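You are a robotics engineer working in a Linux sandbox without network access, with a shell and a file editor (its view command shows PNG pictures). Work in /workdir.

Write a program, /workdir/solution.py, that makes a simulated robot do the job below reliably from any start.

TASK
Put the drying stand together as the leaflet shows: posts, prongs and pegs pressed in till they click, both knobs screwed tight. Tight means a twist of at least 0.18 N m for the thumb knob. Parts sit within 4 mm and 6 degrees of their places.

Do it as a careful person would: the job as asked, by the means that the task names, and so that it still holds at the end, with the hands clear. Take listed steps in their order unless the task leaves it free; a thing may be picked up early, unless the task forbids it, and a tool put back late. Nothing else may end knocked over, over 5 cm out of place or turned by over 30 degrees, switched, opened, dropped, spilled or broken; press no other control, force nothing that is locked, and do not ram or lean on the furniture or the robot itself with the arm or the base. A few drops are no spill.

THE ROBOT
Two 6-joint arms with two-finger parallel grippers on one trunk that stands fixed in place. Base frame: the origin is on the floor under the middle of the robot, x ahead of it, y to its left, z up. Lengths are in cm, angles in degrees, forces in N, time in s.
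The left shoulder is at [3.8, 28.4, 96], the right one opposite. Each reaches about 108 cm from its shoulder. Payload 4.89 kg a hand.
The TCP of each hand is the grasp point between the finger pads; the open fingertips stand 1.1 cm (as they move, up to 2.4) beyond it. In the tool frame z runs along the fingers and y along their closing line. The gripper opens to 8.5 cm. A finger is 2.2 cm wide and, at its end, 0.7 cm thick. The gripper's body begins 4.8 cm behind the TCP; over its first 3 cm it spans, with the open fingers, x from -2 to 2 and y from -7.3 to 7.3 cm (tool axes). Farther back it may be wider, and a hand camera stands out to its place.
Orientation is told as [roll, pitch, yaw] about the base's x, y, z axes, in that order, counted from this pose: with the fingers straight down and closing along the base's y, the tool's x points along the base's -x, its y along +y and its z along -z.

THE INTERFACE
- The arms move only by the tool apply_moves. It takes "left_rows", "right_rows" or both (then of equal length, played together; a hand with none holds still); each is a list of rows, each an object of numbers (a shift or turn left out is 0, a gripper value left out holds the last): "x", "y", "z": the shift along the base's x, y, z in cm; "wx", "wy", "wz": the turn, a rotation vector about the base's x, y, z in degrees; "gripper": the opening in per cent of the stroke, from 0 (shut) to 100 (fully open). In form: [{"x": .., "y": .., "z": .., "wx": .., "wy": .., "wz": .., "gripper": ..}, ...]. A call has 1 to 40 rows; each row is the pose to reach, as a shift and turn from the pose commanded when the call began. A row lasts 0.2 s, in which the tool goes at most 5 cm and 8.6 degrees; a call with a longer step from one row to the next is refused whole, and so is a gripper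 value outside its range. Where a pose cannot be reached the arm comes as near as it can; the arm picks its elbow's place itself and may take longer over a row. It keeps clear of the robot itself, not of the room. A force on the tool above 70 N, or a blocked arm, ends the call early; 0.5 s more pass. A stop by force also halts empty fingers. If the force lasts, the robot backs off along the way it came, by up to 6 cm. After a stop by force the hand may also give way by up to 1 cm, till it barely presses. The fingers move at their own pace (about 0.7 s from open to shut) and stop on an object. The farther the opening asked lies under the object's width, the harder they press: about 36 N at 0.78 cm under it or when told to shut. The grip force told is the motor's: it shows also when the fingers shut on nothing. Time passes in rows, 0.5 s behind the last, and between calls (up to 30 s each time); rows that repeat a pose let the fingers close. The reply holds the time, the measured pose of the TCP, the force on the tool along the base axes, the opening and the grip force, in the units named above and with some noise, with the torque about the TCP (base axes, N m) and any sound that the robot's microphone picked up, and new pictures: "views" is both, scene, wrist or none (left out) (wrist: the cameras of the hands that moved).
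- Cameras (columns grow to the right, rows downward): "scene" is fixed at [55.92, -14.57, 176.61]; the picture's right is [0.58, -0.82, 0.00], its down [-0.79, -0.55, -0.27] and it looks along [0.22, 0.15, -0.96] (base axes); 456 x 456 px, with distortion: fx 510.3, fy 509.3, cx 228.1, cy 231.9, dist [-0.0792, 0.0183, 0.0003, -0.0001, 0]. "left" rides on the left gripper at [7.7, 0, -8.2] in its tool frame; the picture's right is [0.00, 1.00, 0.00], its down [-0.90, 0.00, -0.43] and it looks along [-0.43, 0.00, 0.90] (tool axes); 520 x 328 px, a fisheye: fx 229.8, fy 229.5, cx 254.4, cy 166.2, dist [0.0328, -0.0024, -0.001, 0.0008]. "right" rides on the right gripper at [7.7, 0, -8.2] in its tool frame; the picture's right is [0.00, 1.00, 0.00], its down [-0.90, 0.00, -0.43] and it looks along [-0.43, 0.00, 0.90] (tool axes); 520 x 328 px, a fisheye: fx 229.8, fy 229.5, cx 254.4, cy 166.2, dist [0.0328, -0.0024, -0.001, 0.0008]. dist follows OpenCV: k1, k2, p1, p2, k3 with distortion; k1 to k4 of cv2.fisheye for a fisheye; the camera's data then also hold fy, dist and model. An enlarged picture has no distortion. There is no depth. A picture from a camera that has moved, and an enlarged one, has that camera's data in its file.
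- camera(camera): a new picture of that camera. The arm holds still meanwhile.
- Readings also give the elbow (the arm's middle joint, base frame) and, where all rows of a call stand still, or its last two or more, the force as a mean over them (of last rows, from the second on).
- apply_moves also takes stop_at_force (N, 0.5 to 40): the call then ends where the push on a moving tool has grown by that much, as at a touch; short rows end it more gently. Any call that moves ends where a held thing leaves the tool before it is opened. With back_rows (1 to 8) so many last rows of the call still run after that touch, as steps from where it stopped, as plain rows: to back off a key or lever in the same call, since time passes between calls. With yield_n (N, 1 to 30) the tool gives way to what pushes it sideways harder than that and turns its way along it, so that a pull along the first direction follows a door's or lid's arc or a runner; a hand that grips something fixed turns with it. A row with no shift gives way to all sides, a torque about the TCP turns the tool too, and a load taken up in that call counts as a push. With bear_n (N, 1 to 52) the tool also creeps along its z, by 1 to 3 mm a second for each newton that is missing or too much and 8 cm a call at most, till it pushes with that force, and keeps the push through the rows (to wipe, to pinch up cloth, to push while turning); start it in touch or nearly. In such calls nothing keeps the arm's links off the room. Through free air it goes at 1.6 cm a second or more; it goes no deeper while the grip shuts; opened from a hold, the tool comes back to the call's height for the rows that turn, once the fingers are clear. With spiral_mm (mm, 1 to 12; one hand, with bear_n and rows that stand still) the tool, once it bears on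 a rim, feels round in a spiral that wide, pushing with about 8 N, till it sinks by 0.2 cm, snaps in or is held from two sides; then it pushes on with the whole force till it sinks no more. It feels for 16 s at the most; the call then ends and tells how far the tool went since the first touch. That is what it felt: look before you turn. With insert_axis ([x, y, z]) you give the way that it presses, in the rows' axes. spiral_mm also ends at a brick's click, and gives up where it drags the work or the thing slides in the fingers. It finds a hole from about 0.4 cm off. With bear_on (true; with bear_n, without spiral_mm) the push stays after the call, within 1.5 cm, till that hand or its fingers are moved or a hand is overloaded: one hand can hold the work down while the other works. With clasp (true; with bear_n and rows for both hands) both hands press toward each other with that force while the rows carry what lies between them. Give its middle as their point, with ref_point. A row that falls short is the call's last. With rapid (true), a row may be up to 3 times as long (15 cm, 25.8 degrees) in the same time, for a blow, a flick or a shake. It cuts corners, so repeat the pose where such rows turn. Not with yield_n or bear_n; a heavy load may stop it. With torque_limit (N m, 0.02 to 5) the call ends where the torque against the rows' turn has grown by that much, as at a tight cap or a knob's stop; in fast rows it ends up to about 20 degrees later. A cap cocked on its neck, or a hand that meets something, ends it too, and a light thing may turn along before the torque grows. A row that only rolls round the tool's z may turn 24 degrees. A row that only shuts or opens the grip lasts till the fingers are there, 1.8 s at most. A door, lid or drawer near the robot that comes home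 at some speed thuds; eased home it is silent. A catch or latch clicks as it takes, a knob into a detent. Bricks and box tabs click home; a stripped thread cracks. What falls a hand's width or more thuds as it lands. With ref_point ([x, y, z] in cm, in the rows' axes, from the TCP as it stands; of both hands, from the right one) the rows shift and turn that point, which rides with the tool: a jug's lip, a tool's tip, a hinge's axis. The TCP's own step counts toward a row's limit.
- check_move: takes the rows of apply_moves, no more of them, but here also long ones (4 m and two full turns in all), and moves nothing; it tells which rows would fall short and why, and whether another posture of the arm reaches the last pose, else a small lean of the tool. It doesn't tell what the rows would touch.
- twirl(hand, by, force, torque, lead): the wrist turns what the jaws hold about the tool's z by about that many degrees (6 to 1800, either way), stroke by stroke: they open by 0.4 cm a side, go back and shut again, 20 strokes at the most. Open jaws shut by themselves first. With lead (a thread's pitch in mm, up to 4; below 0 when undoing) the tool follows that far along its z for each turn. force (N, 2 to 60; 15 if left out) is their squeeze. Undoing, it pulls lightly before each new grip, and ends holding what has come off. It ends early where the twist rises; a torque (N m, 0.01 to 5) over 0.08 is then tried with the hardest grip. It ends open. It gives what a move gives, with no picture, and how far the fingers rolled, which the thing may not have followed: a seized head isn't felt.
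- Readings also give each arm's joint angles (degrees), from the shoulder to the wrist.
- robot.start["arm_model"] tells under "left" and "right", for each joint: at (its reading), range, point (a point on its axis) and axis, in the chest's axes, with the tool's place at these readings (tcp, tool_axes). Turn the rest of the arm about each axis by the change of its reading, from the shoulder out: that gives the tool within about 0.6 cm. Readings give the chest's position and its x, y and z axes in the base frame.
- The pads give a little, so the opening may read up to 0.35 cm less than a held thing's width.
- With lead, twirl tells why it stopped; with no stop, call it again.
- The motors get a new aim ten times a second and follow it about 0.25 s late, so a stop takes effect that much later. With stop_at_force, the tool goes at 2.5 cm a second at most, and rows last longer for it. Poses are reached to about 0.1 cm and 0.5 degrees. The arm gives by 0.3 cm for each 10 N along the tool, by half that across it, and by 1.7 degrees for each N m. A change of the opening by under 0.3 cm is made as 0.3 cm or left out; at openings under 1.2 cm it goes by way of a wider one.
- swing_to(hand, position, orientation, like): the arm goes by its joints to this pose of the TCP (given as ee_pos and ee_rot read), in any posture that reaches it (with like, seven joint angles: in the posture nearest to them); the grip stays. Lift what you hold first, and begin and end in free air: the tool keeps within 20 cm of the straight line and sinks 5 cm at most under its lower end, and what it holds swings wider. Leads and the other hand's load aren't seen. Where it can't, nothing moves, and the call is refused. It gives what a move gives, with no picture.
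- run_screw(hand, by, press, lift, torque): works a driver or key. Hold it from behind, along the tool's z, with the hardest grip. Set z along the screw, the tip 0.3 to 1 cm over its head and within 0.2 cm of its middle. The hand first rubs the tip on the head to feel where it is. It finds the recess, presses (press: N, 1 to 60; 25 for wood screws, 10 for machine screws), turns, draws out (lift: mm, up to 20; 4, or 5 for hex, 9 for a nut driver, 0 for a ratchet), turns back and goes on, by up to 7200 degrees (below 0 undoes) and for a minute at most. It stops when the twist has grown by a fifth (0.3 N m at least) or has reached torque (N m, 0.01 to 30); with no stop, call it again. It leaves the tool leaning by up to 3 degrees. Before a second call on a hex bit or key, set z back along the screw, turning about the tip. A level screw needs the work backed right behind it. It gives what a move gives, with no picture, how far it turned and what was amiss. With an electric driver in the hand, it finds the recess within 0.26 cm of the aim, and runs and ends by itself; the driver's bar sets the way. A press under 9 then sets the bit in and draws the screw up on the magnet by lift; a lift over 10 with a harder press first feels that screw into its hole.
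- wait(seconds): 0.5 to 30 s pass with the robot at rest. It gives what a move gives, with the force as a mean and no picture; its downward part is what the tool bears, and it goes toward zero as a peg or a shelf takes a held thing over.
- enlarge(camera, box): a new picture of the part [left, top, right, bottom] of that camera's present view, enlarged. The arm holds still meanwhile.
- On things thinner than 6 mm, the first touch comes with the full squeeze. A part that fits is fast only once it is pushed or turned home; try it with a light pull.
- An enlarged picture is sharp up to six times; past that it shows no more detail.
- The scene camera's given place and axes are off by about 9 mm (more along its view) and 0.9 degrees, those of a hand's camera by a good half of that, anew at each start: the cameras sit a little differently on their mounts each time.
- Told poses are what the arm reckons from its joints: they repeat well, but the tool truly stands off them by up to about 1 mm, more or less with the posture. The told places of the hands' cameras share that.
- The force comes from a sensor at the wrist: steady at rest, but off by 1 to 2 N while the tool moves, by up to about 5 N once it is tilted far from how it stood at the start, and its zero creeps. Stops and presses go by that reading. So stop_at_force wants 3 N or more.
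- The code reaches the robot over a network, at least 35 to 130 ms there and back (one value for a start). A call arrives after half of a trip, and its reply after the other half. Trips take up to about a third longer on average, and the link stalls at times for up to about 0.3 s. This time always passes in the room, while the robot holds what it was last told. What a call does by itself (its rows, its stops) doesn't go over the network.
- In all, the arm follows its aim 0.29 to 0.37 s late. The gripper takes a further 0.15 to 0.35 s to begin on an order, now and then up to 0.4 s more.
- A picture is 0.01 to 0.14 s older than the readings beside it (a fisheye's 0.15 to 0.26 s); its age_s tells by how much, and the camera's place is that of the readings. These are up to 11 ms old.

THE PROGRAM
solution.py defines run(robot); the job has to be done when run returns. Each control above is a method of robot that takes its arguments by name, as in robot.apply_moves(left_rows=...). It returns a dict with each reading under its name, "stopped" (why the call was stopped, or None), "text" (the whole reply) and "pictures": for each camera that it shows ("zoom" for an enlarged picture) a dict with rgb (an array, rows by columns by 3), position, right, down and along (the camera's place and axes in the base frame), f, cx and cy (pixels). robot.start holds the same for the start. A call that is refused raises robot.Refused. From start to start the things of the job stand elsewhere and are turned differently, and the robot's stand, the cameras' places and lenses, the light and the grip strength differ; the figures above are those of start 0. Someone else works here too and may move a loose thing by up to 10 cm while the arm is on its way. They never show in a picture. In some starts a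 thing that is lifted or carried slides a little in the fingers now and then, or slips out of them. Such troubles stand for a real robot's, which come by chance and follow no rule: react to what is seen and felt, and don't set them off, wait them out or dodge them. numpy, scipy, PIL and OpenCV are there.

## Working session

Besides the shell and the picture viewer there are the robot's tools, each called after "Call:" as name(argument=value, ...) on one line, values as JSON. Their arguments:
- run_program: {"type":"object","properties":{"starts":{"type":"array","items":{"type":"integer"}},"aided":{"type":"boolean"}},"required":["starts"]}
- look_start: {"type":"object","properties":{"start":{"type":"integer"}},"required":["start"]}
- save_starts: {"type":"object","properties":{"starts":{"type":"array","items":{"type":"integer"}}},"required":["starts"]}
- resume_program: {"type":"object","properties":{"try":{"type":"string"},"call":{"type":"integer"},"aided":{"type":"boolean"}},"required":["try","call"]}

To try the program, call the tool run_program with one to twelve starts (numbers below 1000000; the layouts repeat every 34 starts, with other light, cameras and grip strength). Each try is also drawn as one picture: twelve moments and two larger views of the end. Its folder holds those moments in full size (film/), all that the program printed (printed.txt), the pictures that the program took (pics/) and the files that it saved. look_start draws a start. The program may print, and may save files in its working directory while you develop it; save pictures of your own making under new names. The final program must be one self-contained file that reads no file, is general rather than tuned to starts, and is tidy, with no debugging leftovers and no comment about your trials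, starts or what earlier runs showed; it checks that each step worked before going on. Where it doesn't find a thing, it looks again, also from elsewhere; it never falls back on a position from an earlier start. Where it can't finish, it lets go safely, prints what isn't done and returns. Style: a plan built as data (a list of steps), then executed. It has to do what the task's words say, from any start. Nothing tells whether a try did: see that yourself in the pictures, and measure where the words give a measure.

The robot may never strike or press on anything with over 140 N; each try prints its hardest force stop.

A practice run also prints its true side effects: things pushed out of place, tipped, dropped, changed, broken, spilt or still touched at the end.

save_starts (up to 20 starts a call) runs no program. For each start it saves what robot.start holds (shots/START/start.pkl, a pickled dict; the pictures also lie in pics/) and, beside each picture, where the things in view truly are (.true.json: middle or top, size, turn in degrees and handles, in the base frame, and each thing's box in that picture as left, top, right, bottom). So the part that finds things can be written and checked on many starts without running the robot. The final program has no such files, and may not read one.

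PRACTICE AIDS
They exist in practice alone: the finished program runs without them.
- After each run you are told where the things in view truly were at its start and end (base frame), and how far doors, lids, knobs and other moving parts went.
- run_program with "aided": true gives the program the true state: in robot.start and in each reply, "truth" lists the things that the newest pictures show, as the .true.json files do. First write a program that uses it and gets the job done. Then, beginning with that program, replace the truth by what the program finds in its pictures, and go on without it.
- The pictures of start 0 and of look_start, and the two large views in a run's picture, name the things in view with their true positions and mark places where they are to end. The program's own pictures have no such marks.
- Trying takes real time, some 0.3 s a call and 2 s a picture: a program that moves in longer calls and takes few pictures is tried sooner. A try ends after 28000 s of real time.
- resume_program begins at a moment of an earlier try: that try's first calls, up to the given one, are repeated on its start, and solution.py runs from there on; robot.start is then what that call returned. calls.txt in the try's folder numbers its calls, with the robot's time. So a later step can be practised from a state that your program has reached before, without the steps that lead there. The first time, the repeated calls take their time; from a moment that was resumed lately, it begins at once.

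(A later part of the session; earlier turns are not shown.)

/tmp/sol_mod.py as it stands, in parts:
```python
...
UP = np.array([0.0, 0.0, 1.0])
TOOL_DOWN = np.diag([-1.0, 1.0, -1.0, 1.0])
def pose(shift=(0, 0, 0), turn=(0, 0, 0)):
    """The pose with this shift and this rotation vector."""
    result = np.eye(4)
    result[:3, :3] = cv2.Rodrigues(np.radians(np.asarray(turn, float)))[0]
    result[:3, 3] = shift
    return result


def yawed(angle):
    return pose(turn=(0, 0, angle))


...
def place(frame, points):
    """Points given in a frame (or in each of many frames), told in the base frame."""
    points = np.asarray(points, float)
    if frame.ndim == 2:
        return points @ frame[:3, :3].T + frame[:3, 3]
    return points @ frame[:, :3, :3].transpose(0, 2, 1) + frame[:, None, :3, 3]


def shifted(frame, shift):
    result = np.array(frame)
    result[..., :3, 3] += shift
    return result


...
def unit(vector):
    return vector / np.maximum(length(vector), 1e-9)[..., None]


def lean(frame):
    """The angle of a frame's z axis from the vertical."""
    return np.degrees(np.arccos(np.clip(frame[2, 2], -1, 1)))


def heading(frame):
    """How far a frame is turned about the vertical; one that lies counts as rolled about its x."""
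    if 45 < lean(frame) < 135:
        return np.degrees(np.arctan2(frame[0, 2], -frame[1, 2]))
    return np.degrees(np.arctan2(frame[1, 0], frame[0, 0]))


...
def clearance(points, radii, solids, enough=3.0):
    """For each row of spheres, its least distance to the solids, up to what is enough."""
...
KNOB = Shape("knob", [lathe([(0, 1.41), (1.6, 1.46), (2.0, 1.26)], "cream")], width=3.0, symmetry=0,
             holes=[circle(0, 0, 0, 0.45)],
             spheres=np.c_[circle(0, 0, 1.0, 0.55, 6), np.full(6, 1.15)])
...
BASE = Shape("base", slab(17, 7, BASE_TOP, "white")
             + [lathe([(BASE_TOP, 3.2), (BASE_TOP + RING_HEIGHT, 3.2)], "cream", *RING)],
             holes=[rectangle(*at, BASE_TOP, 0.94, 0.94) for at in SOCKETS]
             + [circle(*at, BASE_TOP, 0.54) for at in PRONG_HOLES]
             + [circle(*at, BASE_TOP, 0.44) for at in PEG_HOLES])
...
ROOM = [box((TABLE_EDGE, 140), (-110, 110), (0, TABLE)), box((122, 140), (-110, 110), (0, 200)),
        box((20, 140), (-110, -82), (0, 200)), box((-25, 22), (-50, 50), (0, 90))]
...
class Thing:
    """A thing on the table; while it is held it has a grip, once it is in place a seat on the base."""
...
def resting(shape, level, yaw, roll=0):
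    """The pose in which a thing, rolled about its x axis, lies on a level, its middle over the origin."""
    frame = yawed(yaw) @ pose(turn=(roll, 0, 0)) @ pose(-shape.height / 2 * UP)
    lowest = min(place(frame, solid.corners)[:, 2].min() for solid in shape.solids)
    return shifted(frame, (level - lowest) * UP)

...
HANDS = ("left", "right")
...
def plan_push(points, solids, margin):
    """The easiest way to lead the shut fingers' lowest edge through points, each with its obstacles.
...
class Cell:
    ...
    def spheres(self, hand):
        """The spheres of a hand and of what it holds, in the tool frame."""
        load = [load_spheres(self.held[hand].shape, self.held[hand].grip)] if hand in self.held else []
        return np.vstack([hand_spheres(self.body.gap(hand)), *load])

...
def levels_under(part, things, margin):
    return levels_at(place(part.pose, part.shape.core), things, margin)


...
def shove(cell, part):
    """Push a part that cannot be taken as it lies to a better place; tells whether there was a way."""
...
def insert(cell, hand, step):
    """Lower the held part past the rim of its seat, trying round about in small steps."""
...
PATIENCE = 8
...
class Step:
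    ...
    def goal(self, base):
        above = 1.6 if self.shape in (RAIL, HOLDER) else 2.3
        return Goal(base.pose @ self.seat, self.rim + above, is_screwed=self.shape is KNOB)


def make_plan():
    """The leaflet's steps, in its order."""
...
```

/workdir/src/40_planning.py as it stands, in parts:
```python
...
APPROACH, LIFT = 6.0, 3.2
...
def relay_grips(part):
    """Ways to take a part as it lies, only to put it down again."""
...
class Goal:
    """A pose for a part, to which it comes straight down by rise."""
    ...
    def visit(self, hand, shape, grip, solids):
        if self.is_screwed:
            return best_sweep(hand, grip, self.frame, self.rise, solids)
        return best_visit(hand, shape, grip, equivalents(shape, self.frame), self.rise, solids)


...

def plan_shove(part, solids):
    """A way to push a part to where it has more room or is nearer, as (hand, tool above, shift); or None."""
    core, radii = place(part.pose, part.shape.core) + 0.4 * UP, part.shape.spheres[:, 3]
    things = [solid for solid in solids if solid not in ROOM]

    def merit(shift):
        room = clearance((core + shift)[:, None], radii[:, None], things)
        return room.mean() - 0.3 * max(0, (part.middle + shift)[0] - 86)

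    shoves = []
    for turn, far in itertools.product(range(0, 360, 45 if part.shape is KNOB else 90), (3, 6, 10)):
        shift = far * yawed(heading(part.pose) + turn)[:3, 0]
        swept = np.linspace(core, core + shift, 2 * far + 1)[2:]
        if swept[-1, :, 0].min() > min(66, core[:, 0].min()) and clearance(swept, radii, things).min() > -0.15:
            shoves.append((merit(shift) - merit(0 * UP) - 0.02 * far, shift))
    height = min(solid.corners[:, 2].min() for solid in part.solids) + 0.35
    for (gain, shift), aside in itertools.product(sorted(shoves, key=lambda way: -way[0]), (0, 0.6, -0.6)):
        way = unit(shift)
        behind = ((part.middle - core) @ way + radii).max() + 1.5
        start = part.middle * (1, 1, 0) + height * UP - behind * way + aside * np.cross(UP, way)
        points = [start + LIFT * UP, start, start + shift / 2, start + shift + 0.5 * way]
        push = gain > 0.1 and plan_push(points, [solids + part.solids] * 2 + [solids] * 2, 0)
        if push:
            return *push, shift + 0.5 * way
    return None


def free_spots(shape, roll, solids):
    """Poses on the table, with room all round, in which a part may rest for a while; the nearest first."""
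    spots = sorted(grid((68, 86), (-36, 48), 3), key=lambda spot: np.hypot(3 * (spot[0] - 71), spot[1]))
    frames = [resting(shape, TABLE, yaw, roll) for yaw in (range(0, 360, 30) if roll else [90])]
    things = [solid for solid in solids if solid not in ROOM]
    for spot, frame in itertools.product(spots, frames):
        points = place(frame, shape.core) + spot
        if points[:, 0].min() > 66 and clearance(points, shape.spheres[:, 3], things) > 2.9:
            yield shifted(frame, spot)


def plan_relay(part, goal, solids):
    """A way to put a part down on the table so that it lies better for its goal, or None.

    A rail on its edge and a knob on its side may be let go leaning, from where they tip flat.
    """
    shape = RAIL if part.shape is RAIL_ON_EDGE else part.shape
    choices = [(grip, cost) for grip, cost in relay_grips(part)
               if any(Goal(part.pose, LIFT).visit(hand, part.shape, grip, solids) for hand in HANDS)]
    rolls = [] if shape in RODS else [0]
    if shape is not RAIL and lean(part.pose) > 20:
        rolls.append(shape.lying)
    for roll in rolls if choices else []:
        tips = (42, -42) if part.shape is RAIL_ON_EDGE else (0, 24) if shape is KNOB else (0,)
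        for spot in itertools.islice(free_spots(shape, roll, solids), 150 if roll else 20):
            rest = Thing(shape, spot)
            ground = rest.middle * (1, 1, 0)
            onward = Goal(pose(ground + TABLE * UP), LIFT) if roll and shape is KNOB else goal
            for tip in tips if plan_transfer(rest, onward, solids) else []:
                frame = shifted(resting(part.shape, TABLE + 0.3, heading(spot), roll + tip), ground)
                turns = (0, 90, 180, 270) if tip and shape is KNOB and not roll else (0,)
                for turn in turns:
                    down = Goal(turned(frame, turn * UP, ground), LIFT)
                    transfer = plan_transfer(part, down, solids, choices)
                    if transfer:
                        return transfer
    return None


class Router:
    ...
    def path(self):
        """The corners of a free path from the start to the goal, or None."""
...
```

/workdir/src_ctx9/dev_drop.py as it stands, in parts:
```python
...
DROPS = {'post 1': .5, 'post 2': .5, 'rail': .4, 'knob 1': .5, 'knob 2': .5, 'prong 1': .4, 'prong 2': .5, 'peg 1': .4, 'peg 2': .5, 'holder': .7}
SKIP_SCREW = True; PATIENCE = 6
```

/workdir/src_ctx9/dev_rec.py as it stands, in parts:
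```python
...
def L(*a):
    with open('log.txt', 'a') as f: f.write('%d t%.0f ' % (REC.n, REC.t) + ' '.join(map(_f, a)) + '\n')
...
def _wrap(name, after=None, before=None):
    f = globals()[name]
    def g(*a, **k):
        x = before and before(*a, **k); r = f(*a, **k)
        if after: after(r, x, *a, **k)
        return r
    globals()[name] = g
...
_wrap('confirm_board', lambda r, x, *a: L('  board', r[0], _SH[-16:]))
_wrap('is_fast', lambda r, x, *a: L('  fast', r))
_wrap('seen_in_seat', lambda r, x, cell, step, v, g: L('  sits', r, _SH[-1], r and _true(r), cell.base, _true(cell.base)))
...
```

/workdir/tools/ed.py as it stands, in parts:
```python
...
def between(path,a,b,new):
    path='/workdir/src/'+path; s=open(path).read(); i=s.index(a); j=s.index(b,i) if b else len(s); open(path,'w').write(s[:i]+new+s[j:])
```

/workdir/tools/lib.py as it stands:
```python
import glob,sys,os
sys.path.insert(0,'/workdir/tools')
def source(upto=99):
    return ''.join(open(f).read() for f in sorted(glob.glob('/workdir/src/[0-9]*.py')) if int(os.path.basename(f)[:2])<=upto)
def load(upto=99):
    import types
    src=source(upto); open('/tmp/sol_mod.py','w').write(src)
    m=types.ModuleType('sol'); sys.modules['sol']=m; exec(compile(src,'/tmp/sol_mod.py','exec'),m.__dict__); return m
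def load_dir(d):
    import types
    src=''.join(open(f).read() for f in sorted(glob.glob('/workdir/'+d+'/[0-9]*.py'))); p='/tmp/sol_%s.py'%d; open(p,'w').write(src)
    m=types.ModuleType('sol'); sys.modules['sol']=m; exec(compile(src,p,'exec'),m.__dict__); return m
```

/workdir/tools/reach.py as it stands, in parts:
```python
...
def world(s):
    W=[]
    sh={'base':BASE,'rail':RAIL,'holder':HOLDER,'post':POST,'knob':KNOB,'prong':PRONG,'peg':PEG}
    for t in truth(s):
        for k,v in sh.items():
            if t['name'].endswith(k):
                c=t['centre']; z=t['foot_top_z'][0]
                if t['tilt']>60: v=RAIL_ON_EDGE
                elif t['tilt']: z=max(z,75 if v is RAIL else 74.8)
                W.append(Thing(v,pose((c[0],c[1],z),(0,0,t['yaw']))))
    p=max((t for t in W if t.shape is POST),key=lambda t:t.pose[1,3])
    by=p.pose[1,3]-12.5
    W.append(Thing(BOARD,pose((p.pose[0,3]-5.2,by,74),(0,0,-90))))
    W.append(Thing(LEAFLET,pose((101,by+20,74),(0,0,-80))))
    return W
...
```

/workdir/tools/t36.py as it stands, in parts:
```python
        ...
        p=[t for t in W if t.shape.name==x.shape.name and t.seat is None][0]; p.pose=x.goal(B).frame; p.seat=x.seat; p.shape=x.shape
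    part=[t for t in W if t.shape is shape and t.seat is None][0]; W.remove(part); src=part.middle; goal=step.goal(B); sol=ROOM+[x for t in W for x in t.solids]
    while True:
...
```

```bash
cd /workdir/tools; cat > t69.py <<'E'
from reach import *
def case(s,name,at,yaw,roll=None):
    W=world(s); B=[t for t in W if t.shape is BASE][0]; plan=make_plan(); k=[x.name for x in plan].index(name); step=plan[k]; shape=step.shape
    for x in plan[:k]:
        p=[t for t in W if t.shape.name==x.shape.name and t.seat is None][0]; p.pose=x.goal(B).frame; p.seat=x.seat; p.shape=x.shape
    part=[t for t in W if t.shape.name==shape.name and t.seat is None][0]; W.remove(part); sol=ROOM+[x for t in W for x in t.solids]
    part=Thing(shape,shifted(resting(shape,74,yaw,shape.lying if roll is None else roll),(*at,0))); part.pose[2,3]+=levels_under(part,W,.1).max()-74
    print(s,name,at,yaw,'base',B.pose[:2,3],round(heading(B.pose)))
    core, radii = place(part.pose, part.shape.core) + 0.4 * UP, part.shape.spheres[:, 3]; things=[x for x in sol if x not in ROOM]
    merit=lambda sh:clearance((core + sh)[:, None], radii[:, None], things).mean() - 0.3 * max(0, (part.middle + sh)[0] - 86)
    for turn in range(0,360,90):
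        way=yawed(heading(part.pose)+turn)[:3,0]; o=[]
        for far in (3,6,10):
            sw=np.linspace(core,core+far*way,2*far+1)[2:]; o.append('%d:c%.1f g%.1f'%(far,clearance(sw,radii,things).min(),merit(far*way)-merit(0*UP)))
        start=part.middle*(1,1,0)+(min(x.corners[:,2].min() for x in part.solids)+.35)*UP-(((part.middle-core)@way+radii).max()+1.5)*way
        print('   ',way[:2].round(1),' '.join(o),'start ok',bool(plan_push([start],[sol+part.solids],0)))
case(20,'post 1',(92,13),2); case(21,'post 1',(95,21),167); case(11,'rail',(91,14),87,0); case(11,'knob 2',(90,20),152); case(8,'peg 1',(94,13),-19); case(10,'holder',(77,4),-177); case(19,'knob 1',(84,0),-142); case(4,'rail',(81,21),-164,0)
E
python t69.py
```

```text
20 post 1 (92, 13) 2 base [83.4 23.4] -89
    [1. 0.] 3:c1.1 g1.6 6:c-0.0 g-0.8 10:c-1.3 g-4.2 start ok False
    [-0.  1.] 3:c0.0 g-0.1 6:c-0.0 g-0.1 10:c-0.1 g-0.1 start ok True
    [-1. -0.] 3:c-2.5 g-1.3 6:c-2.5 g-0.5 10:c-2.5 g-0.4 start ok True
    [ 0. -1.] 3:c0.1 g0.0 6:c0.1 g0.1 10:c0.1 g0.1 start ok False
21 post 1 (95, 21) 167 base [83.5 30. ] -90
    [-1.   0.2] 3:c-1.6 g-0.1 6:c-2.5 g-1.7 10:c-2.5 g-1.5 start ok True
    [-0.2 -1. ] 3:c0.7 g0.5 6:c-0.2 g0.5 10:c-1.1 g0.1 start ok False
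    [ 1.  -0.2] 3:c-1.2 g-1.9 6:c-1.6 g-4.3 10:c-2.6 g-6.0 start ok True
    [0.2 1. ] 3:c-0.3 g-0.6 6:c-1.2 g-1.2 10:c-1.3 g-1.2 start ok True
11 rail (91, 14) 87 base [81.4 16. ] -93
    [0.1 1. ] 3:c1.4 g-0.0 6:c1.4 g-0.1 10:c1.4 g-0.0 start ok True
    [-1.   0.1] 3:c-1.6 g-2.1 6:c-1.8 g-2.2 10:c-1.8 g-2.2 start ok True
    [-0.1 -1. ] 3:c1.4 g0.1 6:c-0.1 g-0.0 10:c-1.0 g-0.4 start ok True
    [ 1.  -0.1] 3:c1.8 g0.1 6:c-0.8 g-2.0 10:c-1.1 g-4.4 start ok False
11 knob 2 (90, 20) 152 base [81.4 16. ] -93
    [-0.9  0.5] 3:c-2.8 g-1.8 6:c-2.8 g-1.6 10:c-2.8 g-1.6 start ok True
    [-0.5 -0.9] 3:c-1.5 g-0.8 6:c-2.8 g-1.6 10:c-2.8 g-1.6 start ok True
    [ 0.9 -0.5] 3:c0.6 g1.8 6:c0.6 g-0.3 10:c-1.2 g-3.8 start ok False
    [0.5 0.9] 3:c0.2 g0.8 6:c0.2 g1.6 10:c0.2 g1.4 start ok False
8 peg 1 (94, 13) -19 base [83.2 25.5] -91
    [ 0.9 -0.3] 3:c1.1 g-1.4 6:c-0.9 g-4.0 10:c-1.7 g-6.5 start ok False
    [0.3 0.9] 3:c2.2 g-0.3 6:c0.9 g-1.3 10:c-0.8 g-3.1 start ok True
    [-0.9  0.3] 3:c-0.9 g-1.3 6:c-2.0 g-2.7 10:c-2.4 g-2.3 start ok False
    [-0.3 -0.9] 3:c1.6 g-0.1 6:c-0.8 g-0.6 10:c-1.1 g-1.5 start ok False
10 holder (77, 4) -177 base [87.8 14.3] -90
    [-1.  -0.1] 3:c1.8 g0.7 6:c1.8 g0.7 10:c1.8 g0.7 start ok False
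    [ 0.1 -1. ] 3:c0.6 g-0.1 6:c0.2 g-0.2 10:c-0.1 g-0.4 start ok True
    [1.  0.1] 3:c-1.9 g-2.3 6:c-2.6 g-3.8 10:c-2.6 g-4.2 start ok True
    [-0.1  1. ] 3:c0.8 g0.1 6:c0.8 g0.2 10:c0.8 g0.3 start ok True
19 knob 1 (84, 0) -142 base [77.2 30.4] -80
    [-0.8 -0.6] 3:c0.2 g0.4 6:c0.2 g0.4 10:c0.2 g0.4 start ok False
    [ 0.6 -0.8] 3:c-1.6 g-1.3 6:c-1.6 g-2.1 10:c-1.6 g-2.6 start ok False
    [0.8 0.6] 3:c-1.6 g-1.5 6:c-1.6 g-2.2 10:c-1.6 g-2.0 start ok True
    [-0.6  0.8] 3:c-2.4 g-2.7 6:c-3.5 g-2.5 10:c-3.5 g0.4 start ok False
4 rail (81, 21) -164 base [76.3 39.6] 103
    [-1.  -0.3] 3:c0.5 g0.0 6:c0.5 g0.1 10:c0.5 g0.3 start ok True
    [ 0.3 -1. ] 3:c0.6 g0.6 6:c-1.0 g-0.9 10:c-1.0 g-2.0 start ok False
    [1.  0.3] 3:c0.5 g-0.0 6:c-0.7 g-0.5 10:c-1.2 g-2.0 start ok True
    [-0.3  1. ] 3:c-1.8 g-1.7 6:c-1.8 g-1.9 10:c-1.8 g-1.9 start ok True
```

```bash
cd /workdir; cat > /tmp/e5.py <<'E'
import sys; sys.path.insert(0,'/workdir/tools'); from ed import *
between('40_planning.py','def plan_shove(','def free_spots','''def open_grips(part, solids):
    """The relay grips with which a hand gets at a part."""
    return ((grip, cost) for grip, cost in relay_grips(part)
            if any(Goal(part.pose, LIFT).visit(hand, part.shape, grip, solids) for hand in HANDS))


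def plan_shove(part, solids):
    """A way to push a part to where a hand gets at it, as (hand, tool above the start, shift); or None."""
    core, radii = place(part.pose, part.shape.core) + 0.4 * UP, part.shape.spheres[:, 3]
    things, shoves = [solid for solid in solids if solid not in ROOM], []
    turns = range(0, 360, 20 if part.shape is KNOB else 90)
    for turn, far in itertools.product(turns, (3, 5, 8, 12, 17, 24)):
        shift = far * yawed(heading(part.pose) + turn)[:3, 0]
        swept = np.linspace(core, core + shift, 2 * far + 1)[2:]
        room = clearance(swept[:, :, None], radii[:, None], things)
        if swept[-1, :, 0].min() > min(66, core[:, 0].min()) and room.min() > -0.15:
            shoves.append((0.05 * far + 0.3 * max(0, (part.middle + shift)[0] - 86) - room[-1].mean(), shift))
    height = min(solid.corners[:, 2].min() for solid in part.solids) + 0.35
    for _, shift in sorted(shoves, key=lambda shove: shove[0]):
        way = unit(shift)
        behind = ((part.middle - core) @ way + radii).max() + 1.3
        for aside in (0, 0.6, -0.6):
            start = part.middle * (1, 1, 0) + height * UP - behind * way + aside * np.cross(UP, way)
            points = [start + LIFT * UP, *np.linspace(start, start + shift + 0.5 * way, 4)]
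            push = plan_push(points, [solids + part.solids] * 2 + [solids] * 3, 0)
            if push and any(open_grips(Thing(part.shape, shifted(part.pose, shift)), solids)):
                return *push, shift + 0.5 * way
            if push:
                break
    return None


''')
sub('40_planning.py','''    choices = [(grip, cost) for grip, cost in relay_grips(part)
               if any(Goal(part.pose, LIFT).visit(hand, part.shape, grip, solids) for hand in HANDS)]
''','''    choices = list(open_grips(part, solids))
''')
E
python /tmp/e5.py; cd tools; sed -i "s/part=\[t for t in W if t.shape is shape and/part=[t for t in W if t.shape.name==shape.name and/" t36.py; sed -i "s/by+20,74),(0,0,-80)/by+20,74),(0,0,-86)/; s/pose((101,by/pose((103,by/" reach.py; export OMP_NUM_THREADS=1; (python t68.py; for k in POST PRONG PEG; do timeout 170 python t36.py $k 1 45; echo; done) > /tmp/o1 2>&1 & (timeout 170 python t36.py RAIL 1 30 0; echo; timeout 220 python t36.py KNOB 1 30; echo; timeout 170 python t36.py HOLDER 1 30; echo) > /tmp/o2 2>&1; wait; cat /tmp/o1 /tmp/o2
```

```text
75@189 prong [102.   6.  75.] ['**NONE**'] 1s
79@196 knob [68. -2. 75.] ['shove l t0 [-12.   0.]', 'relay'] 3s
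84@229 post [88. 49. 75.] ['shove l t0 [-0. 17.]', 'direct'] 1s
139 rail [93. 25. 75.] ['shove l t36 [-5.  1.]', 'direct'] 0s
. **NONE(s10 post 2 [109.  27.  75.] y-169) **NONE(s20 post 1 [92. 13. 75.] y2) . . . . . . . . . . . . . . . . . . . . . . . SRD62 . . **NONE(s23 post 1 [100.  -6.  75.] y-179) . . . . . . . . . . SRD62 . . . . 

. . . . . . . . . . . . . . . SD62 . . . . . SD62 . . **NONE(s23 prong 2 [98. -2. 75.] y-139) . . . . . . . . . . . . . . . . . . . . 

. **NONE(s20 peg 2 [98. 18. 75.] y-169) . . . . . SRD54 . . . **NONE(s8 peg 1 [86. 31. 78.] y6) . . . . . . . . **NONE(s8 peg 1 [94. 13. 75.] y-19) . . . . . . . **NONE(s3 peg 1 [100.  14.  75.] y0) . . . . . . . . SD62 . . . . . **NONE(s2 peg 2 [101.  -3.  75.] y-151) SD62 

. . SD12 . **NONE(s11 rail [91. 14. 75.] y87) . . SD0 . . . . . . SD0 . . . . . . . . . . . . . . . 

**NONE(s11 knob 2 [90. 20. 75.] y152) . . . **NONE(s7 knob 2 [98.  7. 75.] y22) SRD12 . . . **NONE(s9 knob 2 [91.  5. 75.] y-147) . SRD12 **NONE(s11 knob 1 [87. -3. 75.] y142) . . SRD12 . . **NONE(s9 knob 1 [82.  6. 75.] y-111) 
. . . . . **NONE(s10 holder [91.  8. 80.] y131) . SRD62 . . . . . . . . . **NONE(s8 holder [87. 25. 80.] y-111) . **NONE(s19 holder [81. 25. 80.] y33) . . SRD22 . **NONE(s23 holder [86. 26. 80.] y-26) . . . . . 
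```

```bash
cd /workdir
python - <<'E'
s=open('/workdir/src/dev_rec.py').read()
s=s.replace("_wrap('is_fast',","_wrap('plan_shove', lambda r, x, part, *a: L(' shove', part, r and (r[0], lean(r[1] @ TOOL_DOWN), r[2])))\n_wrap('is_fast',")
open('/workdir/src/dev_rec.py','w').write(s)
s=open('/workdir/src/dev_drop.py').read()
s=s.replace("SKIP_SCREW = True; PATIENCE = 6","SKIP_SCREW = True; PATIENCE = 6; CAP = 4200")
open('/workdir/src/dev_drop.py','w').write(s)
E
tools/build.sh drop; cd tools; export OMP_NUM_THREADS=1; python t65.py src '025_start15*'; du -sh /workdir/runs; df -h /workdir | tail -1
```

```text
2557 solution.py
holder 5 mean 0.61 low 0.60@152 0.60@155 0.61@159 0.63@153 0.63@158 | false 0 
knob 14 mean 0.67 low 0.58@153 0.59@159 0.61@159 0.62@159 0.65@155 0.65@159 0.65@159 | false 9 0.20@159 0.21@159 0.23@159 0.30@159 0.37@159 0.37@159
prong 0 mean 0.00 low  | false 2 0.61@159 0.66@159
rail 6 mean 0.62 low 0.55@152 0.62@155 0.62@159 0.62@159 0.65@153 0.69@158 | false 0 
4.4G	/workdir/runs
/dev/vda        252G  6.2G   76G   8% /
```

Call:
run_program(starts=[170,172,174,175,177,178,180,183,187,189,191,193], aided=true)

```text
start 170: the program ran to its end; ended at 1734 s after 794 calls; force stops 0; side effects: none; picture: runs/026_start170/film.png
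truly, at the start (base frame, cm): drying stand base middle [81.4, 21.4, 76.1], turned -91.0 degrees; cloth rail middle [76.2, -16.5, 76.4], turned -90.0 degrees; chopstick holder middle [82.3, -2.0, 79.2], turned 1.0 degrees; wooden post middle [87.7, -4.0, 84.3], turned -90.0 degrees; thumb knob middle [70.6, -14.7, 75.0], turned -93.0 degrees; wooden post middle [87.7, -9.0, 84.3], turned -90.0 degrees; thumb knob middle [80.2, -14.7, 75.8], turned 178.0 degrees; bottle prong middle [87.7, -14.0, 82.6], turned 180.0 degrees; bottle prong middle [87.7, -19.0, 82.6], turned -180.0 degrees; glass peg middle [87.7, -24.0, 79.8], turned -180.0 degrees; glass peg middle [87.7, -29.0, 79.8], turned -180.0 degrees; parts board middle [82.5, -16.5, 75.3], turned -90.0 degrees
truly, at the end (base frame, cm): drying stand base middle [81.4, 21.4, 76.1], turned -91.0 degrees; cloth rail middle [77.0, -3.0, 77.6], turned -90.0 degrees; chopstick holder middle [85.6, 1.6, 76.7], turned -91.0 degrees; wooden post middle [85.8, 9.4, 84.3], turned 179.0 degrees; thumb knob middle [70.6, -14.7, 75.0], turned -93.0 degrees; wooden post middle [86.1, 33.4, 84.3], turned -91.0 degrees; thumb knob middle [80.2, -14.7, 75.8], turned 178.0 degrees; bottle prong middle [90.3, 15.1, 74.8], turned -180.0 degrees; bottle prong middle [78.5, 35.2, 83.4], turned -140.0 degrees; glass peg middle [78.3, 14.9, 80.7], turned -151.0 degrees; glass peg middle [78.4, 21.6, 80.7], turned -171.0 degrees
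po1:180 po2:51 !ral*:381 pr1*:244 !pr2*:288 pe1:73 pe2:45 !hor*:359
['258:dropped', '379:the rail has caught on one side', '400:the rail has caught on one side', '424:the rail has caught on one side', '596:the rail has caught on one side', '617:the rail has caught on one side', '754:dropped', '817:the hand has not got round the prong'] wall 2944 cpu 300

start 172: the program ran to its end; ended at 1178 s after 570 calls; force stops 0; side effects: none; picture: runs/026_start172/film.png
truly, at the start (base frame, cm): drying stand base middle [80.6, 18.7, 76.1], turned 7.0 degrees; cloth rail middle [76.2, -16.5, 76.4], turned -90.0 degrees; chopstick holder middle [81.3, -6.5, 79.2], turned 180.0 degrees; wooden post middle [87.7, -4.0, 84.3], turned -90.0 degrees; thumb knob middle [69.7, -17.3, 75.0], turned 67.0 degrees; wooden post middle [87.7, -9.0, 84.3], turned -90.0 degrees; thumb knob middle [82.9, -17.0, 75.8], turned 115.0 degrees; bottle prong middle [87.7, -14.0, 82.6], turned 180.0 degrees; bottle prong middle [87.7, -19.0, 82.6], turned 180.0 degrees; glass peg middle [87.7, -24.0, 79.8], turned 180.0 degrees; glass peg middle [87.7, -29.0, 79.8], turned 180.0 degrees
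truly, at the end (base frame, cm): drying stand base middle [80.5, 18.7, 76.1], turned 7.0 degrees; cloth rail middle [80.0, 23.3, 92.4], turned 7.0 degrees; chopstick holder middle [93.9, 17.4, 81.8], turned 78.0 degrees; wooden post middle [91.9, 24.8, 84.3], turned 7.0 degrees; thumb knob middle [91.9, 24.8, 94.7], turned 78.0 degrees; wooden post middle [68.1, 21.8, 84.3], turned -83.0 degrees; thumb knob middle [68.1, 21.8, 94.7], turned 151.0 degrees; bottle prong middle [74.0, 14.8, 83.4], turned 168.0 degrees; bottle prong middle [67.2, 14.0, 83.4], turned 85.0 degrees; glass peg middle [87.5, 16.6, 80.7], turned -153.0 degrees; glass peg middle [80.7, 15.7, 80.6], turned -93.0 degrees
po1:191 po2:48 ral:49 kn1:60 kn2*:239 pr1*:168 pr2*:134 pe1:44 pe2:46 hor*:183
['375:dropped', '620:dropped', '782:dropped', '1014:dropped'] wall 1995 cpu 114

start 174: the program ran to its end; ended at 2449 s after 936 calls; force stops 0; side effects: dry cup on the floor; picture: runs/026_start174/film.png
truly, at the start (base frame, cm): drying stand base middle [76.3, 39.6, 76.1], turned 103.0 degrees; cloth rail middle [70.9, -11.6, 74.6], turned -98.0 degrees; chopstick holder middle [74.9, 10.4, 79.2], turned -78.0 degrees; wooden post middle [87.7, 11.0, 84.3], turned -90.0 degrees; thumb knob middle [78.1, -11.5, 75.8], turned -165.0 degrees; wooden post middle [87.7, 6.0, 84.3], turned -90.0 degrees; thumb knob middle [83.2, -1.6, 75.8], turned 143.0 degrees; bottle prong middle [87.7, 1.0, 82.6], turned 180.0 degrees; bottle prong middle [87.7, -4.0, 82.6], turned 180.0 degrees; glass peg middle [87.7, -9.0, 79.8], turned 180.0 degrees; glass peg middle [87.7, -14.0, 79.8], turned 180.0 degrees; parts board middle [82.5, -1.5, 75.3], turned -90.0 degrees
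truly, at the end (base frame, cm): drying stand base middle [76.3, 39.6, 76.1], turned 103.0 degrees; cloth rail middle [71.9, 38.5, 92.4], turned 103.0 degrees; chopstick holder middle [52.2, -56.0, 2.7], turned -68.0 degrees; wooden post middle [74.6, 26.8, 84.3], turned -167.0 degrees; thumb knob middle [74.6, 26.8, 94.7], turned -166.0 degrees; wooden post middle [69.1, 50.2, 84.3], turned 13.0 degrees; thumb knob middle [69.1, 50.2, 94.7], turned -123.0 degrees; bottle prong middle [82.4, 26.8, 83.4], turned 94.0 degrees; bottle prong middle [80.9, 33.5, 83.4], turned 159.0 degrees; glass peg middle [79.3, 40.1, 80.7], turned 102.0 degrees; glass peg middle [77.7, 46.6, 80.7], turned -27.0 degrees; drying stand leaflet middle [111.9, 23.2, 87.3], turned -71.0 degrees; tea towel middle [99.6, 63.2, 75.7], its own corners [[103.4, 76.0, 74.1], [100.6, 66.7, 74.1], [88.6, 54.0, 74.1], [109.9, 57.6, 74.1]], 30% lying open
CAP
['219:dropped', '402:dropped', '458:the part has slipped out of the fingers', '591:dropped', '641:the hand has not got round the knob', '690:the hand has not got round the knob', '866:dropped', '1039:dropped'] wall 4211 cpu 737

start 175: the program ran to its end; ended at 2453 s after 932 calls; force stops 0; side effects: dry cup on the floor; picture: runs/026_start175/film.png
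truly, at the start (base frame, cm): drying stand base middle [80.5, 26.5, 76.1], turned -173.0 degrees; cloth rail middle [76.2, -11.5, 76.4], turned -90.0 degrees; chopstick holder middle [81.3, -1.5, 79.2], turned 180.0 degrees; wooden post middle [87.7, 1.0, 84.3], turned -90.0 degrees; thumb knob middle [69.3, -20.9, 75.0], turned 28.0 degrees; wooden post middle [87.7, -4.0, 84.3], turned -90.0 degrees; thumb knob middle [68.5, -8.7, 75.0], turned 163.0 degrees; bottle prong middle [87.7, -9.0, 82.6], turned 180.0 degrees; bottle prong middle [87.7, -14.0, 82.6], turned 180.0 degrees; glass peg middle [87.7, -19.0, 79.8], turned 180.0 degrees; glass peg middle [87.7, -24.0, 79.8], turned 180.0 degrees; parts board middle [82.5, -11.5, 75.3], turned -90.0 degrees
truly, at the end (base frame, cm): drying stand base middle [80.4, 26.5, 76.1], turned -173.0 degrees; cloth rail middle [81.1, 21.9, 92.4], turned 7.0 degrees; wooden post middle [92.9, 23.3, 84.3], turned -173.0 degrees; thumb knob middle [92.9, 23.3, 94.7], turned 153.0 degrees; wooden post middle [69.0, 20.5, 84.3], turned -173.0 degrees; thumb knob middle [69.0, 20.5, 94.7], turned -77.0 degrees; bottle prong middle [93.8, 31.1, 83.4], turned 41.0 degrees; bottle prong middle [87.0, 30.3, 83.4], turned -153.0 degrees; glass peg middle [80.2, 29.5, 80.7], turned 167.0 degrees; glass peg middle [73.4, 28.7, 80.7], turned -154.0 degrees
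CAP
['215:dropped', '340:dropped', '610:dropped', '723:the hand has not got round the knob', '774:dropped', '957:dropped', '1132:dropped', '1372:dropped'] wall 4213 cpu 730

start 177: the program ran to its end; ended at 2362 s after 953 calls; force stops 0; side effects: none; picture: runs/026_start177/film.png
truly, at the start (base frame, cm): drying stand base middle [79.9, 13.9, 76.1], turned -176.0 degrees; cloth rail middle [76.2, -21.5, 76.4], turned -90.0 degrees; chopstick holder middle [81.3, -11.5, 79.2], turned 180.0 degrees; wooden post middle [87.7, -9.0, 84.3], turned -90.0 degrees; thumb knob middle [64.4, -22.9, 75.0], turned -5.0 degrees; wooden post middle [87.7, -14.0, 84.3], turned -90.0 degrees; thumb knob middle [81.7, -33.5, 75.8], turned 180.0 degrees; bottle prong middle [87.7, -19.0, 82.6], turned 180.0 degrees; bottle prong middle [87.7, -24.0, 82.6], turned 180.0 degrees; glass peg middle [87.7, -29.0, 79.8], turned 180.0 degrees; glass peg middle [87.7, -34.0, 79.8], turned 180.0 degrees; parts board middle [82.5, -21.5, 75.3], turned -90.0 degrees
truly, at the end (base frame, cm): drying stand base middle [79.9, 13.9, 76.1], turned -176.0 degrees; cloth rail middle [80.2, 9.4, 92.4], turned -177.0 degrees; chopstick holder middle [78.5, 3.9, 78.6], turned -174.0 degrees; wooden post middle [68.2, 8.5, 84.3], turned -176.0 degrees; thumb knob middle [92.1, 10.0, 94.7], turned 70.0 degrees; wooden post middle [92.1, 10.0, 84.3], turned -176.0 degrees; thumb knob middle [68.2, 8.5, 94.7], turned -66.0 degrees; bottle prong middle [93.4, 17.7, 83.4], turned -156.0 degrees; bottle prong middle [86.7, 17.3, 83.4], turned -176.0 degrees; glass peg middle [79.9, 16.9, 80.7], turned 164.0 degrees; glass peg middle [73.1, 16.4, 80.7], turned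 77.0 degrees; parts board middle [82.5, -21.5, 75.3], turned -90.0 degrees; drying stand leaflet middle [112.1, -3.6, 87.3], turned -95.0 degrees
CAP
['212:dropped', '396:dropped', '542:dropped', '891:dropped', '968:the fingers have missed the peg', '1195:dropped', '1531:the holder is not where it was', '1773:the holder does not go in'] wall 4214 cpu 655

start 178: the program ran to its end; ended at 1237 s after 612 calls; force stops 0; side effects: none; picture: runs/026_start178/film.png
truly, at the start (base frame, cm): drying stand base middle [83.2, 25.5, 76.1], turned -91.0 degrees; cloth rail middle [75.3, -23.3, 76.1], turned -93.0 degrees; chopstick holder middle [82.4, -2.5, 79.2], turned 79.0 degrees; wooden post middle [87.7, 1.0, 84.3], turned -90.0 degrees; thumb knob middle [83.3, -13.5, 75.8], turned -65.0 degrees; wooden post middle [87.7, -4.0, 84.3], turned -90.0 degrees; thumb knob middle [81.7, -23.5, 75.8], turned 180.0 degrees; bottle prong middle [87.7, -9.0, 82.6], turned 180.0 degrees; bottle prong middle [87.7, -14.0, 82.6], turned 180.0 degrees; glass peg middle [87.7, -19.0, 79.8], turned 180.0 degrees; glass peg middle [87.7, -24.0, 79.8], turned 180.0 degrees; parts board middle [82.5, -11.5, 75.3], turned -90.0 degrees
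truly, at the end (base frame, cm): drying stand base middle [83.3, 25.4, 76.1], turned -91.0 degrees; cloth rail middle [87.9, 25.3, 92.4], turned -91.0 degrees; chopstick holder middle [80.0, 12.4, 81.8], turned 38.0 degrees; wooden post middle [87.7, 13.4, 84.3], turned -1.0 degrees; thumb knob middle [87.7, 13.4, 94.7], turned -91.0 degrees; wooden post middle [88.1, 37.4, 84.3], turned -91.0 degrees; thumb knob middle [88.1, 37.4, 94.7], turned -114.0 degrees; bottle prong middle [80.5, 39.3, 83.4], turned -151.0 degrees; bottle prong middle [80.4, 32.5, 83.4], turned -52.0 degrees; glass peg middle [80.2, 18.9, 80.6], turned -161.0 degrees; glass peg middle [80.3, 25.7, 80.6], turned -151.0 degrees
po1:185 po2:45 ral:48 kn1*:117 kn2*:227 pr1:48 pr2*:201 pe1:50 pe2:45 hor*:259
['304:dropped', '420:dropped', '696:dropped', '999:dropped', '1078:the holder has caught on one side', '1111:the holder does not sit in its place'] wall 2094 cpu 125

start 180: the program ran to its end; ended at 2538 s after 1065 calls; force stops 0; side effects: none; picture: runs/026_start180/film.png
truly, at the start (base frame, cm): drying stand base middle [87.8, 14.3, 76.1], turned -90.0 degrees; cloth rail middle [75.1, -21.6, 75.0], turned 102.0 degrees; chopstick holder middle [86.3, -11.5, 79.2], turned -180.0 degrees; wooden post middle [92.7, -9.0, 84.3], turned -90.0 degrees; thumb knob middle [83.1, -20.9, 75.8], turned -107.0 degrees; wooden post middle [92.7, -14.0, 84.3], turned -90.0 degrees; thumb knob middle [84.0, -34.6, 75.8], turned -91.0 degrees; bottle prong middle [92.7, -19.0, 82.6], turned -180.0 degrees; bottle prong middle [92.7, -24.0, 82.6], turned -180.0 degrees; glass peg middle [92.7, -29.0, 79.8], turned -180.0 degrees; glass peg middle [92.7, -34.0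, 79.8], turned -180.0 degrees
truly, at the end (base frame, cm): drying stand base middle [87.9, 14.2, 76.1], turned -90.0 degrees; cloth rail middle [92.4, 14.3, 92.4], turned -90.0 degrees; chopstick holder middle [17.6, 0.7, 7.3], turned 6.0 degrees; wooden post middle [92.5, 26.2, 84.3], turned -90.0 degrees; thumb knob middle [86.8, -4.4, 75.5], turned -109.0 degrees; wooden post middle [92.4, 2.2, 84.3], turned -180.0 degrees; thumb knob middle [92.4, 2.2, 94.7], turned -109.0 degrees; bottle prong middle [84.9, 21.3, 83.4], turned 57.0 degrees; bottle prong middle [84.9, 28.1, 83.4], turned -2.0 degrees; glass peg middle [84.9, 14.5, 80.7], turned -130.0 degrees; glass peg middle [89.9, -11.2, 75.6], turned 179.0 degrees
po1:192 po2:57 ral:118 kn1*:192 !kn2:170 pr1*:148 pr2*:138 pe1:48 !pe2*:855 !hor*:558
['395:dropped', '440:the knob is not where it was', '563:no way to take the knob to its place', '595:no way to take the knob to its place', '629:no way to take the knob to its place', '664:no way to take the knob to its place', '699:no way to take the knob to its place', '734:no way to take the knob to its place'] wall 4095 cpu 479

start 183: the program ran to its end; ended at 1098 s after 530 calls; force stops 0; side effects: none; picture: runs/026_start183/film.png
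truly, at the start (base frame, cm): drying stand base middle [76.1, 28.9, 76.1], turned -94.0 degrees; cloth rail middle [71.9, -13.9, 75.1], turned -86.0 degrees; chopstick holder middle [81.3, -1.5, 79.2], turned 180.0 degrees; wooden post middle [87.7, 1.0, 84.3], turned -90.0 degrees; thumb knob middle [82.5, -7.3, 75.8], turned -77.0 degrees; wooden post middle [87.7, -4.0, 84.3], turned -90.0 degrees; thumb knob middle [80.8, -21.8, 75.8], turned -153.0 degrees; bottle prong middle [87.7, -9.0, 82.6], turned 180.0 degrees; bottle prong middle [87.7, -14.0, 82.6], turned 180.0 degrees; glass peg middle [87.7, -19.0, 79.8], turned 180.0 degrees; glass peg middle [87.7, -24.0, 79.8], turned 180.0 degrees; parts board middle [82.5, -11.5, 75.3], turned -90.0 degrees
truly, at the end (base frame, cm): drying stand base middle [76.1, 28.9, 76.1], turned -94.0 degrees; cloth rail middle [80.7, 28.7, 92.4], turned 86.0 degrees; chopstick holder middle [72.2, 15.9, 81.8], turned -176.0 degrees; wooden post middle [79.9, 16.6, 84.3], turned -94.0 degrees; thumb knob middle [81.5, 40.6, 94.7], turned 157.0 degrees; wooden post middle [81.5, 40.6, 84.3], turned -94.0 degrees; thumb knob middle [79.9, 16.6, 94.7], turned -93.0 degrees; bottle prong middle [74.0, 42.9, 83.4], turned 136.0 degrees; bottle prong middle [73.5, 36.1, 83.4], turned 75.0 degrees; glass peg middle [72.6, 22.5, 80.7], turned -154.0 degrees; glass peg middle [73.1, 29.3, 80.6], turned -154.0 degrees
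po1*:266 po2:45 ral*:106 kn1*:119 kn2:93 pr1*:127 pr2*:132 pe1:48 pe2:49 hor*:97
['171:dropped', '345:dropped', '446:dropped', '662:dropped', '785:dropped', '1024:dropped'] wall 1909 cpu 107

start 187: the program ran to its end; ended at 2564 s after 1097 calls; force stops 0; side effects: none; picture: runs/026_start187/film.png
truly, at the start (base frame, cm): drying stand base middle [76.3, 37.7, 76.1], turned 105.0 degrees; cloth rail middle [70.7, -13.7, 74.6], turned -83.0 degrees; chopstick holder middle [80.3, 9.7, 79.2], turned -163.0 degrees; wooden post middle [87.7, 11.0, 84.3], turned -90.0 degrees; thumb knob middle [77.5, -15.5, 75.8], turned -18.0 degrees; wooden post middle [87.7, 6.0, 84.3], turned -90.0 degrees; thumb knob middle [82.8, -17.6, 75.6], turned 119.0 degrees; bottle prong middle [87.7, 1.0, 82.6], turned 180.0 degrees; bottle prong middle [87.7, -4.0, 82.6], turned 180.0 degrees; glass peg middle [87.7, -9.0, 79.8], turned 180.0 degrees; glass peg middle [87.7, -14.0, 79.8], turned 180.0 degrees
truly, at the end (base frame, cm): drying stand base middle [76.3, 37.7, 76.1], turned 105.0 degrees; cloth rail middle [70.7, -13.7, 74.6], turned -83.0 degrees; chopstick holder middle [77.1, 25.5, 81.8], turned -154.0 degrees; wooden post middle [98.9, 13.2, 84.3], turned -84.0 degrees; thumb knob middle [89.9, -12.7, 75.8], turned -7.0 degrees; wooden post middle [96.4, 11.7, 77.5], turned -132.0 degrees; thumb knob middle [83.1, -17.2, 75.0], turned 106.0 degrees; bottle prong middle [89.6, 8.4, 75.6], turned 3.0 degrees; bottle prong middle [82.8, 25.2, 83.4], turned 157.0 degrees; glass peg middle [79.2, 38.3, 80.7], turned 140.0 degrees; glass peg middle [77.5, 44.9, 80.7], turned -123.0 degrees; parts board middle [93.6, 1.5, 75.3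], turned -84.0 degrees; yellow t-shirt middle [98.5, -30.8, 77.2], its own corners (two of the hem, then the upper outer ends) [[97.9, -22.9, 74.1], [98.8, -30.2, 74.1], [88.6, -35.7, 74.1], [106.1, -25.4, 74.1]], the middle of its top edge [96.1, -39.2, 74.5], 20% lying open
CAP
['158:dropped', '235:the prong is not where it was', '360:no way to take the post to its place', '726:the post is nowhere to be seen', '1291:the prong is nowhere to be seen', '1541:no way to take the post to its place', '1851:the prong is nowhere to be seen', '2071:dropped'] wall 4203 cpu 642

start 189: the program ran to its end; ended at 2267 s after 934 calls; force stops 0; side effects: none; picture: runs/026_start189/film.png
truly, at the start (base frame, cm): drying stand base middle [77.2, 30.3, 76.1], turned -80.0 degrees; cloth rail middle [76.2, -6.5, 76.4], turned -90.0 degrees; chopstick holder middle [81.3, 3.5, 79.2], turned 180.0 degrees; wooden post middle [87.7, 6.0, 84.3], turned -90.0 degrees; thumb knob middle [68.9, -14.5, 75.0], turned 154.0 degrees; wooden post middle [87.7, 1.0, 84.3], turned -90.0 degrees; thumb knob middle [81.6, -20.2, 75.8], turned 101.0 degrees; bottle prong middle [87.7, -4.0, 82.6], turned 180.0 degrees; bottle prong middle [87.7, -9.0, 82.6], turned 180.0 degrees; glass peg middle [87.7, -14.0, 79.8], turned 180.0 degrees; glass peg middle [87.7, -19.0, 79.8], turned 180.0 degrees; parts board middle [82.5, -6.5, 75.3], turned -90.0 degrees; yellow t-shirt middle [98.5, -35.8, 77.2], its own corners (two of the hem, then the upper outer ends) [[97.9, -27.9, 74.1], [98.8, -35.2, 74.1], [88.6, -40.7, 74.1], [106.1, -30.4, 74.1]], the middle of its top edge [96.1, -44.2, 74.5], 20% lying open
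truly, at the end (base frame, cm): drying stand base middle [77.3, 30.3, 76.1], turned -80.0 degrees; cloth rail middle [81.8, 31.1, 92.4], turned -79.0 degrees; chopstick holder middle [81.3, 3.5, 79.2], turned 180.0 degrees; wooden post middle [79.7, 43.0, 84.3], turned -80.0 degrees; thumb knob middle [83.9, 19.3, 94.7], turned -110.0 degrees; wooden post middle [83.9, 19.3, 84.3], turned -80.0 degrees; thumb knob middle [79.7, 43.0, 94.7], turned -143.0 degrees; bottle prong middle [71.9, 43.4, 83.4], turned -143.0 degrees; bottle prong middle [19.7, 9.4, 5.3], turned -99.0 degrees; glass peg middle [81.1, 3.7, 79.7], turned 102.0 degrees; glass peg middle [87.7, -19.0, 79.8], turned 180.0 degrees; tea towel middle [99.6, 58.2, 75.7], its own corners [[103.4, 71.0, 74.1], [100.6, 61.7, 74.1], [88.6, 49.0, 74.1], [109.9, 52.6, 74.1]], 30% lying open; drying stand leaflet middle [113.3, 15.1, 87.3], turned -86.0 degrees
CAP
['160:dropped', '344:dropped', '517:dropped', '820:dropped', '1084:no way to take the prong to its place', '1424:the prong is nowhere to be seen', '1735:no way to take the prong to its place', '1988:dropped'] wall 4209 cpu 502

start 191: the program ran to its end; ended at 893 s after 439 calls; force stops 0; side effects: none; picture: runs/026_start191/film.png
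truly, at the start (base frame, cm): drying stand base middle [83.5, 30.0, 76.1], turned -90.0 degrees; cloth rail middle [76.2, -6.5, 76.4], turned -90.0 degrees; chopstick holder middle [82.1, 8.3, 79.2], turned -85.0 degrees; wooden post middle [87.7, 6.0, 84.3], turned -90.0 degrees; thumb knob middle [71.2, -7.4, 75.0], turned -104.0 degrees; wooden post middle [87.7, 1.0, 84.3], turned -90.0 degrees; thumb knob middle [65.5, -6.7, 75.0], turned 25.0 degrees; bottle prong middle [87.7, -4.0, 82.6], turned 180.0 degrees; bottle prong middle [87.7, -9.0, 82.6], turned 180.0 degrees; glass peg middle [87.7, -14.0, 79.8], turned 180.0 degrees; glass peg middle [87.7, -19.0, 79.8], turned 180.0 degrees; yellow t-shirt middle [98.5, -35.8, 77.2], its own corners (two of the hem, then the upper outer ends) [[97.9, -27.9, 74.1], [98.8, -35.2, 74.1], [88.6, -40.7, 74.1], [106.1, -30.4, 74.1]], the middle of its top edge [96.1, -44.2, 74.5], 20% lying open; parts board middle [82.5, -6.5, 75.3], turned -90.0 degrees
truly, at the end (base frame, cm): drying stand base middle [83.6, 30.1, 76.1], turned -90.0 degrees; cloth rail middle [88.2, 30.1, 92.4], turned 90.0 degrees; chopstick holder middle [83.4, 8.8, 78.4], turned -58.0 degrees; wooden post middle [88.2, 18.1, 84.3], turned 0.0 degrees; thumb knob middle [88.2, 42.1, 94.7], turned 0.0 degrees; wooden post middle [88.2, 42.1, 84.3], turned -90.0 degrees; thumb knob middle [88.2, 18.1, 94.7], turned 129.0 degrees; bottle prong middle [80.6, 43.9, 83.4], turned -168.0 degrees; bottle prong middle [80.6, 37.1, 83.4], turned 45.0 degrees; glass peg middle [80.6, 30.3, 80.7], turned -150.0 degrees; glass peg middle [80.6, 23.5, 80.6], turned -160.0 degrees
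po1:181 po2:46 ral:60 kn1:63 kn2:64 pr1*:192 pr2*:122 pe1:54 pe2:50 hor*:45
['445:dropped', '512:the part has slipped out of the fingers', '634:dropped', '867:dropped'] wall 1569 cpu 94

start 193: the program ran to its end; ended at 2685 s after 1123 calls; force stops 0; side effects: none; picture: runs/026_start193/film.png
truly, at the start (base frame, cm): drying stand base middle [81.0, 23.4, 76.1], turned -85.0 degrees; cloth rail middle [70.0, -9.9, 75.0], turned 103.0 degrees; chopstick holder middle [81.3, -1.5, 79.2], turned 180.0 degrees; wooden post middle [87.7, 1.0, 84.3], turned -90.0 degrees; thumb knob middle [79.9, -13.1, 75.8], turned -15.0 degrees; wooden post middle [87.7, -4.0, 84.3], turned -90.0 degrees; thumb knob middle [71.4, -27.8, 75.0], turned 6.0 degrees; bottle prong middle [87.7, -9.0, 82.6], turned 180.0 degrees; bottle prong middle [87.7, -14.0, 82.6], turned 180.0 degrees; glass peg middle [87.7, -19.0, 79.8], turned 180.0 degrees; glass peg middle [87.7, -24.0, 79.8], turned 180.0 degrees
truly, at the end (base frame, cm): drying stand base middle [81.0, 23.3, 76.1], turned -85.0 degrees; cloth rail middle [85.7, 23.6, 92.4], turned 95.0 degrees; chopstick holder middle [81.3, -1.5, 79.2], turned 180.0 degrees; wooden post middle [86.6, 11.8, 84.3], turned 5.0 degrees; thumb knob middle [86.6, 11.8, 94.7], turned -8.0 degrees; wooden post middle [84.6, 35.7, 84.3], turned -85.0 degrees; thumb knob middle [84.6, 35.7, 94.7], turned -56.0 degrees; bottle prong middle [81.4, 21.0, 78.2], turned -174.0 degrees; bottle prong middle [76.8, 36.8, 83.4], turned -145.0 degrees; glass peg middle [87.7, -19.0, 79.8], turned 180.0 degrees; glass peg middle [87.7, -24.0, 79.8], turned 180.0 degrees; parts board middle [82.5, -11.5, 75.3], turned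 -90.0 degrees; drying stand leaflet middle [111.0, 11.6, 87.3], turned -106.0 degrees
CAP
['164:dropped', '228:dropped', '454:dropped', '721:dropped', '1087:no way to take the prong to its place', '1398:no way to take the prong to its place', '1712:no way to take the prong to its place', '2026:no way to take the prong to its place'] wall 4200 cpu 437
```

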